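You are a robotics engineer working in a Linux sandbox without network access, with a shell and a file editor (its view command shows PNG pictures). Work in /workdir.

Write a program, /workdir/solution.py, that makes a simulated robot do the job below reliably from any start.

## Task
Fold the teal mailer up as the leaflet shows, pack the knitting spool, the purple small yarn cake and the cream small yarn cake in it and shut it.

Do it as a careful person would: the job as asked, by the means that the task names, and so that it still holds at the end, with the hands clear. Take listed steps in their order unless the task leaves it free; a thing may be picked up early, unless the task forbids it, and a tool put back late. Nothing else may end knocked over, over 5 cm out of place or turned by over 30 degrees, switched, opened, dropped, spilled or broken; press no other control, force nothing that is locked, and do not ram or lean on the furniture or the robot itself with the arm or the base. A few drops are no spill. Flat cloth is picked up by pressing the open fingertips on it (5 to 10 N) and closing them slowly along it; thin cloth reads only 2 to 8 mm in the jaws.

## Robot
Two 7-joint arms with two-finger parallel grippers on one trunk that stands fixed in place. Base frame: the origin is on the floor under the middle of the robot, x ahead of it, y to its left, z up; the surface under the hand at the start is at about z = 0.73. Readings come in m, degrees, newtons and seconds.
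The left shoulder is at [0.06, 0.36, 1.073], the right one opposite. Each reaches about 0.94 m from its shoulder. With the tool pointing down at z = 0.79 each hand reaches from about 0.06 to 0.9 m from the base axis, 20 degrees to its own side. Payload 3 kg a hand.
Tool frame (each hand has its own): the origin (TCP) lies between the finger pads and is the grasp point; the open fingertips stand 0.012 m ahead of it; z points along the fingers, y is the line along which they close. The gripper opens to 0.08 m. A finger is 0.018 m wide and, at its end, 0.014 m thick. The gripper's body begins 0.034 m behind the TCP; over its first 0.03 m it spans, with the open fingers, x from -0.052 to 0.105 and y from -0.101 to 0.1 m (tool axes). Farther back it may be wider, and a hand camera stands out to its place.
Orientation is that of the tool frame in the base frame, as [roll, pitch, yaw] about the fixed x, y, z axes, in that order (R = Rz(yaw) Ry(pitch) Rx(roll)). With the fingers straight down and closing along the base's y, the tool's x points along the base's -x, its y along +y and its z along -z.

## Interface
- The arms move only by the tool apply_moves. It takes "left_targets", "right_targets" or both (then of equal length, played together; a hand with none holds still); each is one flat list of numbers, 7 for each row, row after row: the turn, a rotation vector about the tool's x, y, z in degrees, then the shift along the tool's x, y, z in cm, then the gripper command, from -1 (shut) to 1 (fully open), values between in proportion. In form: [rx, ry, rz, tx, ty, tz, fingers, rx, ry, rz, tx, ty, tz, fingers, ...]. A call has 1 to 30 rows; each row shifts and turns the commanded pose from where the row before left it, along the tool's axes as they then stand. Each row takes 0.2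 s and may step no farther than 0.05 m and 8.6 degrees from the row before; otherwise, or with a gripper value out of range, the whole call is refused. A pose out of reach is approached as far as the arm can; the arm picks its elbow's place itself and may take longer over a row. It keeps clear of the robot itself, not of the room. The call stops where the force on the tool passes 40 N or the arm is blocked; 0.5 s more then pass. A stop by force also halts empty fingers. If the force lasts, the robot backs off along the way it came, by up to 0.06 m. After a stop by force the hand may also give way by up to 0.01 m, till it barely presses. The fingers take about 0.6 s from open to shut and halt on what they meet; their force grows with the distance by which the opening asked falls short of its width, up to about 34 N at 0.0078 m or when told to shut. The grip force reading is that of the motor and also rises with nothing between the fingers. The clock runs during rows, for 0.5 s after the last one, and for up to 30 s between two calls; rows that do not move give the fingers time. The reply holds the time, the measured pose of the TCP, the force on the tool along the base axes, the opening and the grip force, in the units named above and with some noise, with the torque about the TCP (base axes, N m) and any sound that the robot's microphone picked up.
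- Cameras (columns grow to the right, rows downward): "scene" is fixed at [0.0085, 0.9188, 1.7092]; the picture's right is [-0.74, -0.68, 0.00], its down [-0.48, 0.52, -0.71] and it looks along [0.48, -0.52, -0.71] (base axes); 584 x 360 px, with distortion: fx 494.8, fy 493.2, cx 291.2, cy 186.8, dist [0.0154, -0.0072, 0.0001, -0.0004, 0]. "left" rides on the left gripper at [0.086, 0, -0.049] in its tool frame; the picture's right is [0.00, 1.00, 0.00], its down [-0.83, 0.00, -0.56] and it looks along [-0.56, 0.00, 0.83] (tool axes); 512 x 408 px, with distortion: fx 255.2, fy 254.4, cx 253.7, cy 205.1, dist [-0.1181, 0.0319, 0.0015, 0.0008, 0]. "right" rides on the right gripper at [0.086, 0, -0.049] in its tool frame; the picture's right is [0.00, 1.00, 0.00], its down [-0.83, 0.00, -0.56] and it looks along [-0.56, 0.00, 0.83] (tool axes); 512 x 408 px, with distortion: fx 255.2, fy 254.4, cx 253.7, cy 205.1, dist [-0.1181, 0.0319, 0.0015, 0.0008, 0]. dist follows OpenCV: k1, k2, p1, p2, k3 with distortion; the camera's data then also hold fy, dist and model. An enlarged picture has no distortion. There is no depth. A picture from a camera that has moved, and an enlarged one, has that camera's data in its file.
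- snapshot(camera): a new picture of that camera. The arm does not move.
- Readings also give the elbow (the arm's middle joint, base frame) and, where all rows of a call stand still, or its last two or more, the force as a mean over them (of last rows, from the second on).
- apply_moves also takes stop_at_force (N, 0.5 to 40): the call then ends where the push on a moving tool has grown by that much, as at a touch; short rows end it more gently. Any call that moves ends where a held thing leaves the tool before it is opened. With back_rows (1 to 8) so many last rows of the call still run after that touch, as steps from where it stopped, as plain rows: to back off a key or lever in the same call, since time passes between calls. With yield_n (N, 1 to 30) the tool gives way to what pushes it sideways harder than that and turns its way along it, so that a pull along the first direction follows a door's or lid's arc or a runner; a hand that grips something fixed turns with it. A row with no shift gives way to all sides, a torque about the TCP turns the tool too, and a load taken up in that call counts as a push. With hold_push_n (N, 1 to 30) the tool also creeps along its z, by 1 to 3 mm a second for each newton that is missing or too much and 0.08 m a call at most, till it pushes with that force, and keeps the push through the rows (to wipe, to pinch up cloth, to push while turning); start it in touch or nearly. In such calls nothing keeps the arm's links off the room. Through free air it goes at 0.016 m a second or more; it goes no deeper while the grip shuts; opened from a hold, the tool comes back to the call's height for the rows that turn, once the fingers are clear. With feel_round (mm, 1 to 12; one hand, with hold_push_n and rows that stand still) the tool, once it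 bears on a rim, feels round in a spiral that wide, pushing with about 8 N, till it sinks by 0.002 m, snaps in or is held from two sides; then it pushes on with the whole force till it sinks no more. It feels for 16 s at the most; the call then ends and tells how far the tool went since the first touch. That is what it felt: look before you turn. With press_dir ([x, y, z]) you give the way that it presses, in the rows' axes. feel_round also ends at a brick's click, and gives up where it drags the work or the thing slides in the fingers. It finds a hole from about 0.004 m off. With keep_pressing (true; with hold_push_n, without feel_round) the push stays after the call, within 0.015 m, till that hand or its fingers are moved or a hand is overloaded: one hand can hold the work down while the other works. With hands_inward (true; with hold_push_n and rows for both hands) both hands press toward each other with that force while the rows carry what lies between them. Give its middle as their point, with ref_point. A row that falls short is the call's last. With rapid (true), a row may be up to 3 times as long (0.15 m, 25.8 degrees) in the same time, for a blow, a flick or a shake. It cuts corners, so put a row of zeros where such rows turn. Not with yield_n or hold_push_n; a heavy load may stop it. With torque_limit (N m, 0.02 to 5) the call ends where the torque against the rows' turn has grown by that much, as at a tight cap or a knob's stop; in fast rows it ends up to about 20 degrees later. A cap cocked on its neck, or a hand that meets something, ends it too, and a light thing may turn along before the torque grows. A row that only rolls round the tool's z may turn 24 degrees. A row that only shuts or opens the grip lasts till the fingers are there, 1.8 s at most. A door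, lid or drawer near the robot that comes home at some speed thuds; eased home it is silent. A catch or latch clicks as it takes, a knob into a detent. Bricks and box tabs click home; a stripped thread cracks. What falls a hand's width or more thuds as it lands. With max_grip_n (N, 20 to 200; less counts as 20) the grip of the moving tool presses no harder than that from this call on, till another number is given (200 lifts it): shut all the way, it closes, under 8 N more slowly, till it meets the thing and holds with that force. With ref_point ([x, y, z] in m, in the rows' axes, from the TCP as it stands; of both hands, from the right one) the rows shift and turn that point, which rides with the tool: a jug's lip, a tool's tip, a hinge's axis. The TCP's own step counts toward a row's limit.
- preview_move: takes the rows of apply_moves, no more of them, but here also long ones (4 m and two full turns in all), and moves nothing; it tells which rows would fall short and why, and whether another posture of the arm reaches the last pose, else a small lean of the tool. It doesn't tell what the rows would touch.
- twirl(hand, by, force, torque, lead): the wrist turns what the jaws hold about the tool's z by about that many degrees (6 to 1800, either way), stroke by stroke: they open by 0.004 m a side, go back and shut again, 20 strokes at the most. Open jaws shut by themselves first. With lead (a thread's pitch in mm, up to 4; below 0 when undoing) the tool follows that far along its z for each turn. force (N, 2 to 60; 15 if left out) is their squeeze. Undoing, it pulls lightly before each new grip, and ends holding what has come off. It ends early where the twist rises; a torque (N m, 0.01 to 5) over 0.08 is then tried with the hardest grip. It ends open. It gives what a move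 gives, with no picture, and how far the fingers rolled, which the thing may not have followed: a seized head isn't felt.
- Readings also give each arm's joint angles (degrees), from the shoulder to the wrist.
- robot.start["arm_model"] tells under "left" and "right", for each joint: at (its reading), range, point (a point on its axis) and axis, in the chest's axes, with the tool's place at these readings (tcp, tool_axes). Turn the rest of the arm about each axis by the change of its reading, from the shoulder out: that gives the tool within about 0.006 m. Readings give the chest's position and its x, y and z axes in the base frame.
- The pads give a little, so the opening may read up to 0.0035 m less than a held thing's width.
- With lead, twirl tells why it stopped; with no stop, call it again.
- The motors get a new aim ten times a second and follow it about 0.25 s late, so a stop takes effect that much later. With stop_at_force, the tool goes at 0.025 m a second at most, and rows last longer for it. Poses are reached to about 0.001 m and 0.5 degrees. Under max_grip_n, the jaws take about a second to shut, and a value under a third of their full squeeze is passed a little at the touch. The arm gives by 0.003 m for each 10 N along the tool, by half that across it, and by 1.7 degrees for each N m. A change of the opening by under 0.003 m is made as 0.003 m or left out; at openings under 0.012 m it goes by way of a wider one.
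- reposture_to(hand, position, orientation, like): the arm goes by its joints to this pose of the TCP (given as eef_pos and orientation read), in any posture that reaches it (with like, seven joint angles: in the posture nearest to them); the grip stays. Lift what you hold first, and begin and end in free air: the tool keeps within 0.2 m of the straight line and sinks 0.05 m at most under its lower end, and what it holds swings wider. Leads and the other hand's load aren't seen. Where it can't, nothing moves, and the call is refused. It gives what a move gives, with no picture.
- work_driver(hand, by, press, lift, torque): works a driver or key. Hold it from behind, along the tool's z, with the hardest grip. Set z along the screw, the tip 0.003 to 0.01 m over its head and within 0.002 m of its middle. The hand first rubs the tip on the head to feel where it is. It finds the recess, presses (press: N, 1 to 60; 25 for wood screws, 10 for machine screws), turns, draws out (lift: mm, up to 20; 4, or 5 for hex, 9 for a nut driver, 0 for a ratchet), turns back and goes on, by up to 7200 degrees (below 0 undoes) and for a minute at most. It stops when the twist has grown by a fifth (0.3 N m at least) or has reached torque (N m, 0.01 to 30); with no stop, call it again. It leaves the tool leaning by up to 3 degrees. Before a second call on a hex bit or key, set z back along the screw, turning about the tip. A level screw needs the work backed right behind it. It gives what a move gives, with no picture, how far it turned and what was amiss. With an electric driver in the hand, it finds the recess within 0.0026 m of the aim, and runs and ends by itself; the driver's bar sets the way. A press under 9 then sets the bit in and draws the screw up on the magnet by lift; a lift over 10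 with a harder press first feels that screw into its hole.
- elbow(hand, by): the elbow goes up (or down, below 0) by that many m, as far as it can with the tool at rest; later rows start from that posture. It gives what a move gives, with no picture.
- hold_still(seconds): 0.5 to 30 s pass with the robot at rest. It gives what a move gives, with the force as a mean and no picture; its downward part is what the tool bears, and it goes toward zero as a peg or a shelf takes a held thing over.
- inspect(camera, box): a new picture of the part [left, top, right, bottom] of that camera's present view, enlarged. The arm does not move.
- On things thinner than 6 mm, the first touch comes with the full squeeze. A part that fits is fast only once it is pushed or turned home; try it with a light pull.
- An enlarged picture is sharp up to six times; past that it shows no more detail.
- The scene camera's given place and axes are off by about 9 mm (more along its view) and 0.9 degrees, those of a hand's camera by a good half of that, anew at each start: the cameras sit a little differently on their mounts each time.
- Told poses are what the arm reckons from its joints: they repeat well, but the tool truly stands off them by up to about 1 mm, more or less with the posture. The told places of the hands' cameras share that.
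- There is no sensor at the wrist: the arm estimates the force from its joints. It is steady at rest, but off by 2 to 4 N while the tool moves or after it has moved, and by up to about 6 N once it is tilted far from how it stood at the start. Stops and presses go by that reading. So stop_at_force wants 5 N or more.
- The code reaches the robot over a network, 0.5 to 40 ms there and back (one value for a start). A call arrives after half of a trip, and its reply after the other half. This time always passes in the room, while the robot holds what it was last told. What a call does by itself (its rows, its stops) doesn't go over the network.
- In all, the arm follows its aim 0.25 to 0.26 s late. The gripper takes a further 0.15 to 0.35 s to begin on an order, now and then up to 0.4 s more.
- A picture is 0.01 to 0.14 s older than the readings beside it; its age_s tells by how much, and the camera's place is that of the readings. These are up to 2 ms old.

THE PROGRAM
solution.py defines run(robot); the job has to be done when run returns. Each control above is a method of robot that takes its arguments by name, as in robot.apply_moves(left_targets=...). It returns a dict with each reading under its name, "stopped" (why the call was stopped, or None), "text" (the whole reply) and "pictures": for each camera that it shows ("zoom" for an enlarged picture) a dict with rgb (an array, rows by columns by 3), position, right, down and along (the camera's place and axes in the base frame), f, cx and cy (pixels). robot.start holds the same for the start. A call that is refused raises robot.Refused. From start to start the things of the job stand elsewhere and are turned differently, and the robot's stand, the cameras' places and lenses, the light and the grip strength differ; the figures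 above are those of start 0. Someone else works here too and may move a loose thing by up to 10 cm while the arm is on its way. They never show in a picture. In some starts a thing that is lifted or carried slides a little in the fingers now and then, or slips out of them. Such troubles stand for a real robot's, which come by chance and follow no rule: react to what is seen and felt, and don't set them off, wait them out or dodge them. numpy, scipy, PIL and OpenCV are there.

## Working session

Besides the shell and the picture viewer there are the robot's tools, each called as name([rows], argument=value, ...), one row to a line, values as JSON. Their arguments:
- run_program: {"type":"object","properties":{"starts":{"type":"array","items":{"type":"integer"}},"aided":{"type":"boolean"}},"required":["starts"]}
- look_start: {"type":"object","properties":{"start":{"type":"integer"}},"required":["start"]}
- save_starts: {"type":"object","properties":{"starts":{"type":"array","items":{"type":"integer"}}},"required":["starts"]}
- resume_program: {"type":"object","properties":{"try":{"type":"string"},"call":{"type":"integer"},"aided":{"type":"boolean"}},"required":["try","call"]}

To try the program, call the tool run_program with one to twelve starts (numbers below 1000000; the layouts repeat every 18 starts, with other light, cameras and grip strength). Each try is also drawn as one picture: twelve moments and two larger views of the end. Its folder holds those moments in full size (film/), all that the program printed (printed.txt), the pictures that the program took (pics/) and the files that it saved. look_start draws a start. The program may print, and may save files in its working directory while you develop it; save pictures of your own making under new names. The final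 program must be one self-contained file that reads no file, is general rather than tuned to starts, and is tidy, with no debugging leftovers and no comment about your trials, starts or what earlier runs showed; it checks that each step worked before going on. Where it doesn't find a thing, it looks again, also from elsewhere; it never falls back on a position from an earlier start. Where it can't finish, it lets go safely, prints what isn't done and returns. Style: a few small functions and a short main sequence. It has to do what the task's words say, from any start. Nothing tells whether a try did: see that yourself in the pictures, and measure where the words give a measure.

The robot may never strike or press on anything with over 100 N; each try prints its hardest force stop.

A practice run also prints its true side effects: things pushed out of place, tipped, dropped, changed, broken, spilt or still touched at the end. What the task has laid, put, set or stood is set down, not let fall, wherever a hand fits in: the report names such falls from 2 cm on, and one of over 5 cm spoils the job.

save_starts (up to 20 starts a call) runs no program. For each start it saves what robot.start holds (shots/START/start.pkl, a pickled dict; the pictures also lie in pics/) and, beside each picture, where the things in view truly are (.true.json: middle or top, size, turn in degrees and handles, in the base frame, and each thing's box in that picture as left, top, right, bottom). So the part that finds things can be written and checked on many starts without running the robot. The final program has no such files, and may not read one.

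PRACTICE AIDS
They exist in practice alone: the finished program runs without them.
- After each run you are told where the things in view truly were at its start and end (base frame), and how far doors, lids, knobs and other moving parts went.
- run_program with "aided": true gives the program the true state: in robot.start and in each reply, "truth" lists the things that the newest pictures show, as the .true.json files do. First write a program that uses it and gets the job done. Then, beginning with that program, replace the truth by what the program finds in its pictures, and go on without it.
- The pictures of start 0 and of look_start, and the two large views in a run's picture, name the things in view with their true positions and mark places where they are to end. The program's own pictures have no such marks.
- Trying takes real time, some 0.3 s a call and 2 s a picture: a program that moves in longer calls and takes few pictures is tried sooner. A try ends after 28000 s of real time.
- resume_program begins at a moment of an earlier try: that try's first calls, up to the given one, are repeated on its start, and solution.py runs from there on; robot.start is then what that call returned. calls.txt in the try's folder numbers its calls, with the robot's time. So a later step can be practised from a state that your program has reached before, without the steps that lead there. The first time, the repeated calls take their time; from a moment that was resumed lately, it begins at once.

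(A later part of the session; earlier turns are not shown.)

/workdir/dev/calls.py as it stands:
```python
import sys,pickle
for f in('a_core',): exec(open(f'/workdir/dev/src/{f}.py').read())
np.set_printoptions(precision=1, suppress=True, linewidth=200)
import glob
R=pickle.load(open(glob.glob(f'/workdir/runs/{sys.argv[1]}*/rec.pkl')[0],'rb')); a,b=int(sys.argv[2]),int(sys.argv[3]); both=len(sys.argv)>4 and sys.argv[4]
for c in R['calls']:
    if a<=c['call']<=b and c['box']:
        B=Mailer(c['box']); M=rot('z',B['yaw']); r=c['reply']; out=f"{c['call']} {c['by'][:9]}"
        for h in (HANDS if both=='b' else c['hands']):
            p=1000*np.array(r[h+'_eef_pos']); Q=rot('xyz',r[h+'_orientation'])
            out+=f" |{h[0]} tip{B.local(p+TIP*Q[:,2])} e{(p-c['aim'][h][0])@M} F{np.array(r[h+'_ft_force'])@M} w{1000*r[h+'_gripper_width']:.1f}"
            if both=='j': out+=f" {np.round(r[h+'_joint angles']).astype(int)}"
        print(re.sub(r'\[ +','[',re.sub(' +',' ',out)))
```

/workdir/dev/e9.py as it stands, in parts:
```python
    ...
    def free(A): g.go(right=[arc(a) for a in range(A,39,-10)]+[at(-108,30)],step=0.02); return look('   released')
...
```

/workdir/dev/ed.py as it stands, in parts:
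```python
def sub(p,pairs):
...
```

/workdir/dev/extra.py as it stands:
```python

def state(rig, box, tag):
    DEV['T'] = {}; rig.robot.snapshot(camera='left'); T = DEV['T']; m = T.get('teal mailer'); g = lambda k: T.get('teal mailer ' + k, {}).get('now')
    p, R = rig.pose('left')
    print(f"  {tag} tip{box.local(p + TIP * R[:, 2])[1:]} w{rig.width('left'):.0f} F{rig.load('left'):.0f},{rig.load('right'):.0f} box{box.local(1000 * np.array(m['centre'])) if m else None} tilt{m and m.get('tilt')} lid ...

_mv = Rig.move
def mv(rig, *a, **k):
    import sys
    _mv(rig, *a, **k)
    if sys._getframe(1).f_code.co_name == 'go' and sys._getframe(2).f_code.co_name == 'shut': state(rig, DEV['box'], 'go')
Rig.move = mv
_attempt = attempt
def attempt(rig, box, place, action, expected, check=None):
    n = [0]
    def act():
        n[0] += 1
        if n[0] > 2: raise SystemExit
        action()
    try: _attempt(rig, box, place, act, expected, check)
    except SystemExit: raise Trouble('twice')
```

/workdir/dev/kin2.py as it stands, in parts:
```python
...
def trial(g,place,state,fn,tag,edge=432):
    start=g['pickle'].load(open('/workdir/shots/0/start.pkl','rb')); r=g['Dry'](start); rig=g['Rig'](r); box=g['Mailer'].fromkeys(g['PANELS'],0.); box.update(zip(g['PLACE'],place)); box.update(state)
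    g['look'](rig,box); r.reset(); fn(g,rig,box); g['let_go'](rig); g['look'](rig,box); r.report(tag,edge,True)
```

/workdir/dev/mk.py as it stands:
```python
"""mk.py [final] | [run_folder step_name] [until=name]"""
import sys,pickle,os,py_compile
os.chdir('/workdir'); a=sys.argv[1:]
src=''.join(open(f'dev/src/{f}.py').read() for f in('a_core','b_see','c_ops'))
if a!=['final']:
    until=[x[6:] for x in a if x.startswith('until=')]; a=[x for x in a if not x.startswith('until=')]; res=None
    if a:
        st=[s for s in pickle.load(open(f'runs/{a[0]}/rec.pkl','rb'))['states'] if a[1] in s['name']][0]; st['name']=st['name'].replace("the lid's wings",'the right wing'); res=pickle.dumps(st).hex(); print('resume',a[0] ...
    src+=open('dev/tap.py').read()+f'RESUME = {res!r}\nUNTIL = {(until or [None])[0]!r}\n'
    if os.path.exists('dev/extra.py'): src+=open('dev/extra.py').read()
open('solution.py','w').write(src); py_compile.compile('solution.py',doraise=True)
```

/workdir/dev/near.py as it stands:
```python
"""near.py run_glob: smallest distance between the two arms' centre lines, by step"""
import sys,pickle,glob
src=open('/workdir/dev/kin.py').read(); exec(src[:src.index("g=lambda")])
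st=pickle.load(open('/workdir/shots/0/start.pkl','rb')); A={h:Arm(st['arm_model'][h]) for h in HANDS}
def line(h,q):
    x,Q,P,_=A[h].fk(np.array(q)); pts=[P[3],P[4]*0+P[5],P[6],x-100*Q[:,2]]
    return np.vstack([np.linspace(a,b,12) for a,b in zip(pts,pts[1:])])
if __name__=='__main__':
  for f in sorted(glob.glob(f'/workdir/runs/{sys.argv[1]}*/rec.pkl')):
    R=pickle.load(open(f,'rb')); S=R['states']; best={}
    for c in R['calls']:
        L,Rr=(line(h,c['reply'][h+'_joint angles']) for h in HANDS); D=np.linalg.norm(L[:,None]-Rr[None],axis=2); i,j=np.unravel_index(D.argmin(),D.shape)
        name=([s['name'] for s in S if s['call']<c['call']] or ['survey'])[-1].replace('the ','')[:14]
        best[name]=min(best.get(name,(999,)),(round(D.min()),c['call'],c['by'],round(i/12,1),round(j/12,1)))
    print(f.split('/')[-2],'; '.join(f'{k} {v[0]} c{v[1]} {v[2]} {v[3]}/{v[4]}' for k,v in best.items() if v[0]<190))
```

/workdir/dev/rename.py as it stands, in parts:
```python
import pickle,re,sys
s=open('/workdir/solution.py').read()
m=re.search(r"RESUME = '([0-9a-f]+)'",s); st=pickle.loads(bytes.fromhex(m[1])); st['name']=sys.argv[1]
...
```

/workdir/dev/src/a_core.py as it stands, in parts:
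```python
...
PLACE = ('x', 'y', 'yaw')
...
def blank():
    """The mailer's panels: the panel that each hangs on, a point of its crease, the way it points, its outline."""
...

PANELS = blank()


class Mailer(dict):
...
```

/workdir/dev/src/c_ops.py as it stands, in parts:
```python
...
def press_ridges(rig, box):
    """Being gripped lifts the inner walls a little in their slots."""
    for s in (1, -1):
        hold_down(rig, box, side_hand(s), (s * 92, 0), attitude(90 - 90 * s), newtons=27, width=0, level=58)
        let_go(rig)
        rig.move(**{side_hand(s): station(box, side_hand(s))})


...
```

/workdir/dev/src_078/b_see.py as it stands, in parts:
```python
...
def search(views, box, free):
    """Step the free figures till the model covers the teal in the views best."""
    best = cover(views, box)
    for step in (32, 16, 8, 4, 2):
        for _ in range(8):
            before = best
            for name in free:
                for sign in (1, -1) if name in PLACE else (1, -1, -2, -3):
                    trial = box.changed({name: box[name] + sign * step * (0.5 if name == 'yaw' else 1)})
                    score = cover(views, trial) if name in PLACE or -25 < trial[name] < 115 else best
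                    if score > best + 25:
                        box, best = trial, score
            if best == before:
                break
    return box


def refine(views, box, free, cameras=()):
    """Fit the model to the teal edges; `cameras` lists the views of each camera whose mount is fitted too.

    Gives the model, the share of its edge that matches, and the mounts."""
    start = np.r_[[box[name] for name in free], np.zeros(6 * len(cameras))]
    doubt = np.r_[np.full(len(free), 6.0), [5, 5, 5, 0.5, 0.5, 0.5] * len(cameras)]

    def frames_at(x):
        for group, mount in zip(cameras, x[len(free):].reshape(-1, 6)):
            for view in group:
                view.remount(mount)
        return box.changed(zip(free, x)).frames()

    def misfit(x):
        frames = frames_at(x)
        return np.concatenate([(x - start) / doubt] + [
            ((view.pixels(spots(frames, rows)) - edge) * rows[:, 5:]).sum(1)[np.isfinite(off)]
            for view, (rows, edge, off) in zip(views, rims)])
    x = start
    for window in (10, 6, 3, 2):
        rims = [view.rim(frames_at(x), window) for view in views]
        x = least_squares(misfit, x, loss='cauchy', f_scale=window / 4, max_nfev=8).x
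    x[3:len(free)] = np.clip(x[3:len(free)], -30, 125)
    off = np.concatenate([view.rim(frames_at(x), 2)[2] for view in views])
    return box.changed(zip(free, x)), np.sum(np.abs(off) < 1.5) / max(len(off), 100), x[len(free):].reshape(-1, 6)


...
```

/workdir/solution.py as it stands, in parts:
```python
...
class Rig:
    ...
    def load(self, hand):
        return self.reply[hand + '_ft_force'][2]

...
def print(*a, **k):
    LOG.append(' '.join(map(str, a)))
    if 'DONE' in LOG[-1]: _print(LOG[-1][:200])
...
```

```bash
cd /workdir && python dev/calls.py 082 456 486 | cut -c1-150; cat > dev/atlook.py <<'E'
"""atlook.py run look_index step: dev build that resumes right after that look"""
import pickle,re,sys,subprocess,glob
run=glob.glob(f'/workdir/runs/{sys.argv[1]}*')[0]; R=pickle.load(open(run+'/rec.pkl','rb')); L=R['looks'][int(sys.argv[2])]; call=R['pics'][L['last']-1]['call']
subprocess.run(['python','/workdir/dev/mk.py'])
st=dict(R['states'][0],name=sys.argv[3],box=L['after'],holder=None,aim=[c for c in R['calls'] if c['call']<=call][-1]['aim'],call=call)
s=open('/workdir/solution.py').read(); open('/workdir/solution.py','w').write(s.replace('RESUME = None',f"RESUME = '{pickle.dumps(st).hex()}'")); print(run,call)
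E
python dev/atlook.py 081 0 "shutting the lid"; sed -n '448,454p' runs/081*/calls.txt | cut -c1-100
```

```text
456 mv |r tip[91.7 0.5 73.8] e[-0.3 0.5 -0.2] F[-0.4 -1.2 -1.6] w0.0
457 mv |r tip[91.6 0.1 65.5] e[-0.4 0.1 -0.5] F[-0.5 -0.5 1.5] w0.0
458 mv |r tip[91.1 0.4 59.2] e[-0.8 0.4 2.2] F[-0.5 -2.1 3.1] w0.0
459 mv |r tip[91. 0.4 59. ] e[-0.9 0.4 2.6] F[-1.1 -2.7 4.4] w0.0
460 mv |r tip[90.6 0.4 58.8] e[-1.3 0.4 6.4] F[-0.9 -3.3 11.1] w0.0
461 mv |r tip[89.8 0.7 57.9] e[-2.1 0.7 9.5] F[0.8 -7.3 18.5] w0.0
462 mv |r tip[89.8 0.7 57.7] e[-2.1 0.7 12.1] F[0.5 -7. 21.9] w0.0
463 mv |r tip[89.8 0.7 57.6] e[-2.1 0.7 13.9] F[1.6 -8.9 25.8] w0.0
464 mv |r tip[89.7 0.7 57.5] e[-2.2 0.7 14.6] F[2.2 -9.9 27.7] w0.0
465 mv |r tip[89.7 0.7 57.5] e[-2.2 0.7 14.6] F[2.1 -9.9 27.9] w0.0
466 mv |r tip[89.7 0.8 57.6] e[-2.2 0.8 11.2] F[0.4 -6.4 20.5] w0.0
467 mv |r tip[89.5 0.6 58.1] e[-2.4 0.5 11.7] F[-0.4 -1.4 0.4] w40.0
468 mv |r tip[90.5 0.3 58.2] e[-1.4 0.3 1.8] F[-2.6 -2.1 3.5] w40.0
469 mv |r tip[91.7 -0.4 146.8] e[-0.3 -0.4 0.4] F[-1. -1.8 -2.1] w40.0
470 mv |r tip[130.3 -15.9 246.6] e[-0.1 -0.3 -0.4] F[-2.3 -1.4 -1.6] w80.1
471 mv |l tip[-91.9 -0.2 73.9] e[0.1 -0.1 -0.1] F[-0.7 -0.7 0.2] w0.0
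472 mv |l tip[-92.5 0.4 66.5] e[-0.5 0.4 0.5] F[0.2 -0.9 0.3] w0.0
473 mv |l tip[-92. 0.1 57.6] e[0.1 0.1 0.6] F[-0.8 -3.6 5.9] w0.0
474 mv |l tip[-92. 0.1 57.6] e[-0. 0.1 1.2] F[-0.1 -0.8 -0.3] w0.0
475 mv |l tip[-91.5 0.2 57.4] e[0.5 0.2 5. ] F[-0.7 -3.7 9.1] w0.0
476 mv |l tip[-91.2 0.2 57.4] e[0.8 0.2 9. ] F[-0.5 -6.7 19. ] w0.0
477 mv |l tip[-91.1 0.2 57.2] e[0.9 0.1 11.1] F[-1.5 -9.4 26.7] w0.0
478 mv |l tip[-91.1 0.2 57.2] e[0.9 0.1 11.1] F[-1.7 -9.3 26.4] w0.0
479 mv |l tip[-91.3 0.2 57.3] e[0.7 0.2 7.7] F[-0.6 -6.1 17.1] w0.0
480 mv |l tip[-91.1 0.1 57.5] e[0.9 0.1 7.9] F[-0.1 -0.8 1.2] w39.8
481 mv |l tip[-92.6 0.2 60. ] e[-0.6 0.2 0.4] F[0. 0.6 -1.2] w40.0
482 mv |l tip[-92.2 0.3 149.9] e[-0.2 0.4 0.3] F[-0.7 0.6 -1.5] w40.0
483 mv |l tip[-140.2 38.2 247.5] e[-0.3 0.3 0.5] F[0.1 0.3 -0.9] w80.1
484 mv |l tip[-140.1 38.2 247.6] e[-0.2 0.3 0.6] F[0.2 -0.2 -1.1] w80.1 |r tip[130.1 -15.7 246.7] e[-0.3 -0.2 -0.3] F[-1.2 -0.5 -0.9] w80.1
/workdir/runs/081_start33 451
448 705.2 s reposture_to
449 706.7 s reposture_to
450 706.7 s snapshot
451 706.8 s snapshot
452 709.0 s apply_moves
453 710.3 s apply_moves
454 710.3 s snapshot
```

```bash
cd /workdir && sed -i 's/newtons=27, width=0, level=58/newtons=27, width=50, level=58/' dev/src/c_ops.py && python dev/atlook.py 081 0 "shutting the lid"
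```

```text
/workdir/runs/081_start33 451
```

resume_program(try="081_start33", call=451, aided=true)

```text
start 33: the program ran to its end; ended at 804 s after 99 calls; force stops 0; side effects: none; picture: runs/083_start33/film.png
truly, at the start (base frame, m): teal mailer middle [0.54, 0.154, 0.731], turned -64.0 degrees; knitting spool middle [0.553, -0.284, 0.751], turned 5.0 degrees; teal mailer inside top [0.544, 0.156, 0.733], turned -64.0 degrees; small yarn cake middle [0.557, -0.201, 0.753], turned -175.0 degrees; small yarn cake middle [0.526, -0.119, 0.753], turned -135.0 degrees; wooden tray middle [0.545, -0.203, 0.737], turned 5.0 degrees; teal mailer front wall middle [0.465, 0.117, 0.731], turned to 0.0 degrees (shut 90.0, open 0.0); teal mailer left front ear middle [0.415, 0.22, 0.731], turned to -0.0 degrees (shut 90.0, open 0.0); teal mailer back wall middle [0.615, 0.192, 0.731], turned to -0.0 degrees (shut 90.0, open 0.0); teal mailer left outer wall middle [0.486, 0.263, 0.731], turned to -0.0 degrees (shut 90.0, open 0.0); teal mailer right front ear middle [0.517, 0.015, 0.731], turned to -0.0 degrees (shut 90.0, open 0.0); teal mailer right outer wall middle [0.594, 0.046, 0.731], turned to -0.0 degrees (shut 90.0, open 0.0); teal mailer left wall top middle [0.472, 0.29, 0.731], turned to 0.0 degrees (shut 90.0, open 0.0); teal mailer left back ear middle [0.563, 0.294, 0.731], turned to 0.0 degrees (shut 90.0, open 0.0); teal mailer right wall top middle [0.608, 0.018, 0.731], turned to 0.0 degrees (shut 90.0, open 0.0); teal mailer right back ear middle [0.665, 0.089, 0.731], turned to 0.0 degrees (shut 90.0, open 0.0)
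truly, at the end (base frame, m): teal mailer right wall top middle [0.605, 0.085, 0.787], turned to 88.8 degrees (shut 90.0, open 0.0); teal mailer left wall top middle [0.568, 0.261, 0.786], turned to 91.3 degrees (shut 90.0, open 0.0); teal mailer right lid wing middle [0.603, 0.092, 0.765], turned to 88.8 degrees (shut 90.0, open 0.0); teal mailer right outer wall middle [0.606, 0.082, 0.759], turned to 89.5 degrees (shut 90.0, open 0.0); teal mailer left lid wing middle [0.569, 0.254, 0.765], turned to 87.7 degrees (shut 90.0, open 0.0); teal mailer right inner wall middle [0.604, 0.089, 0.76], turned to 90.4 degrees (shut 90.0, open 0.0); teal mailer left outer wall middle [0.567, 0.265, 0.759], turned to 89.5 degrees (shut 90.0, open 0.0); teal mailer left inner wall middle [0.569, 0.258, 0.759], turned to 89.0 degrees (shut 90.0, open 0.0); teal mailer lid middle [0.587, 0.173, 0.785], turned to 90.2 degrees (shut 90.0, open 0.0); teal mailer tuck flap middle [0.534, 0.162, 0.76], turned to 89.4 degrees (shut 90.0, open 0.0); teal mailer front wall middle [0.531, 0.161, 0.759], turned to 89.5 degrees (shut 90.0, open 0.0); teal mailer back wall middle [0.641, 0.185, 0.759], turned to 90.9 degrees (shut 90.0, open 0.0); wooden tray middle [0.545, -0.203, 0.737], turned 5.0 degrees; kit box leaflet middle [0.929, 0.424, 0.863], turned -91.0 degrees; red jumper middle [0.916, 0.043, 0.754], its own corners (two of the hem, then the upper outer ends) [[0.929, 0.14, 0.735], [1.004, -0.043, 0.733], [0.941, 0.001, 0.738], [0.861, 0.038, 0.733]], the middle of its top edge [0.982, 0.067, 0.731], 20% lying open
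truly, parts that move: teal mailer front wall turns from 90 (shut) to 0 (open) degrees: 0 at the start, 0 to 91.4 on the way, 89.5 at the end; teal mailer left front ear turns from 90 (shut) to 0 (open) degrees: -0 at the start, -0 to 89.5 on the way, 89.5 at the end; teal mailer back wall turns from 90 (shut) to 0 (open) degrees: -0 at the start, -0 to 91.4 on the way, 90.9 at the end; teal mailer left outer wall turns from 90 (shut) to 0 (open) degrees: -0 at the start, -0 to 90.5 on the way, 89.5 at the end; teal mailer right front ear turns from 90 (shut) to 0 (open) degrees: -0 at the start, -0 to -0 on the way, -0 at the end; teal mailer right outer wall turns from 90 (shut) to 0 (open) degrees: -0 at the start, -0 to 90.5 on the way, 89.5 at the end; teal mailer left wall top turns from 90 (shut) to 0 (open) degrees: 0 at the start, 0 to 91.4 on the way, 91.3 at the end; teal mailer left back ear turns from 90 (shut) to 0 (open) degrees: 0 at the start, 0 to 0 on the way, 0 at the end
NOT DONE: pressing the side walls home (twice)
```

```bash
cd /workdir && cat runs/083*/log.txt | cut -c1-190; python dev/near.py 083
```

```text
shutting the lid
  go tip[-21.3  97.1] w80 F-0,23 box[-0.3  2.9  1. ] tilt0 lid 59.0 tuck 62.8
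  go tip[-18.   83.1] w51 F0,21 box[-0.3  2.9  1. ] tilt0 lid 64.3 tuck 106.7
  go tip[-19.2  80.5] w51 F2,21 box[-0.3  2.9  1. ] tilt0 lid 66.6 tuck 105.8
  go tip[-24.6  72.4] w58 F1,21 box[-0.3  2.9  1. ] tilt0 lid 73.9 tuck 100.9
  go tip[-33.5  55.9] w71 F3,21 box[-1.3  3.1  1. ] tilt0 lid 90.3 tuck 89.3
  go tip[-32.5  63.9] w70 F-2,20 box[-1.1  4.1  1. ] tilt0 lid 90.4 tuck 89.2
  go tip[-24.9  92.7] w79 F-2,20 box[-1.1  4.1  1. ] tilt0 lid 90.4 tuck 89.2
  look c487 t747 q0.78 at 585,173,-78.3 err [-0.3 -1.1] -0.4 lid=125/90 tuck=92/89 Rr=90/79 Ri=90/100 (-5, -20, 22, 'c', 0) (63, -5, 20, 89, 0) (-50, 22, 22, 'c', 0)
pressing the side walls home
  look c519 t777 q0.78 at 586,172,-78.3 err [ 0.5 -0.6] -0.4 lid=125/90 (-5, -20, 22, 'c', 0) (-50, 22, 22, 'c', 0) (64, -6, 20, 89, 0)
  look c550 t804 q0.84 at 586,173,-78.5 err [ 0.1 -1.4] -0.1 lid=119/90 (-50, 21, 22, 'c', 0) (63, -5, 20, 89, 0) (-6, -21, 22, 'c', 0)
NOT DONE: pressing the side walls home (twice)
    back off: twice
083_start33 shutting lid 164 c471 mv 2.9/2.9
```

```bash
cd /workdir && python - <<'E'
import sys; sys.path.insert(0,'dev')
from ed import sub
sub('dev/src/b_see.py',[
("if name in PLACE or -25 < trial[name] < 115 else best","if name in PLACE or -25 < trial[name] < STOP.get(name, 115) else best"),
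("np.clip(x[3:len(free)], -30, 125)","np.clip(x[3:len(free)], -30, [STOP.get(name, 115) for name in free[3:]])"),
])
sub('dev/src/a_core.py',[("PANELS = blank()\n","PANELS = blank()\nSTOP = {'lid': 92}   # it can fold no farther\n")])
E
mv dev/extra.py dev/extra_shut.py; python dev/mk.py; cp -r dev/src dev/src_084
```

```text
(no output)
```

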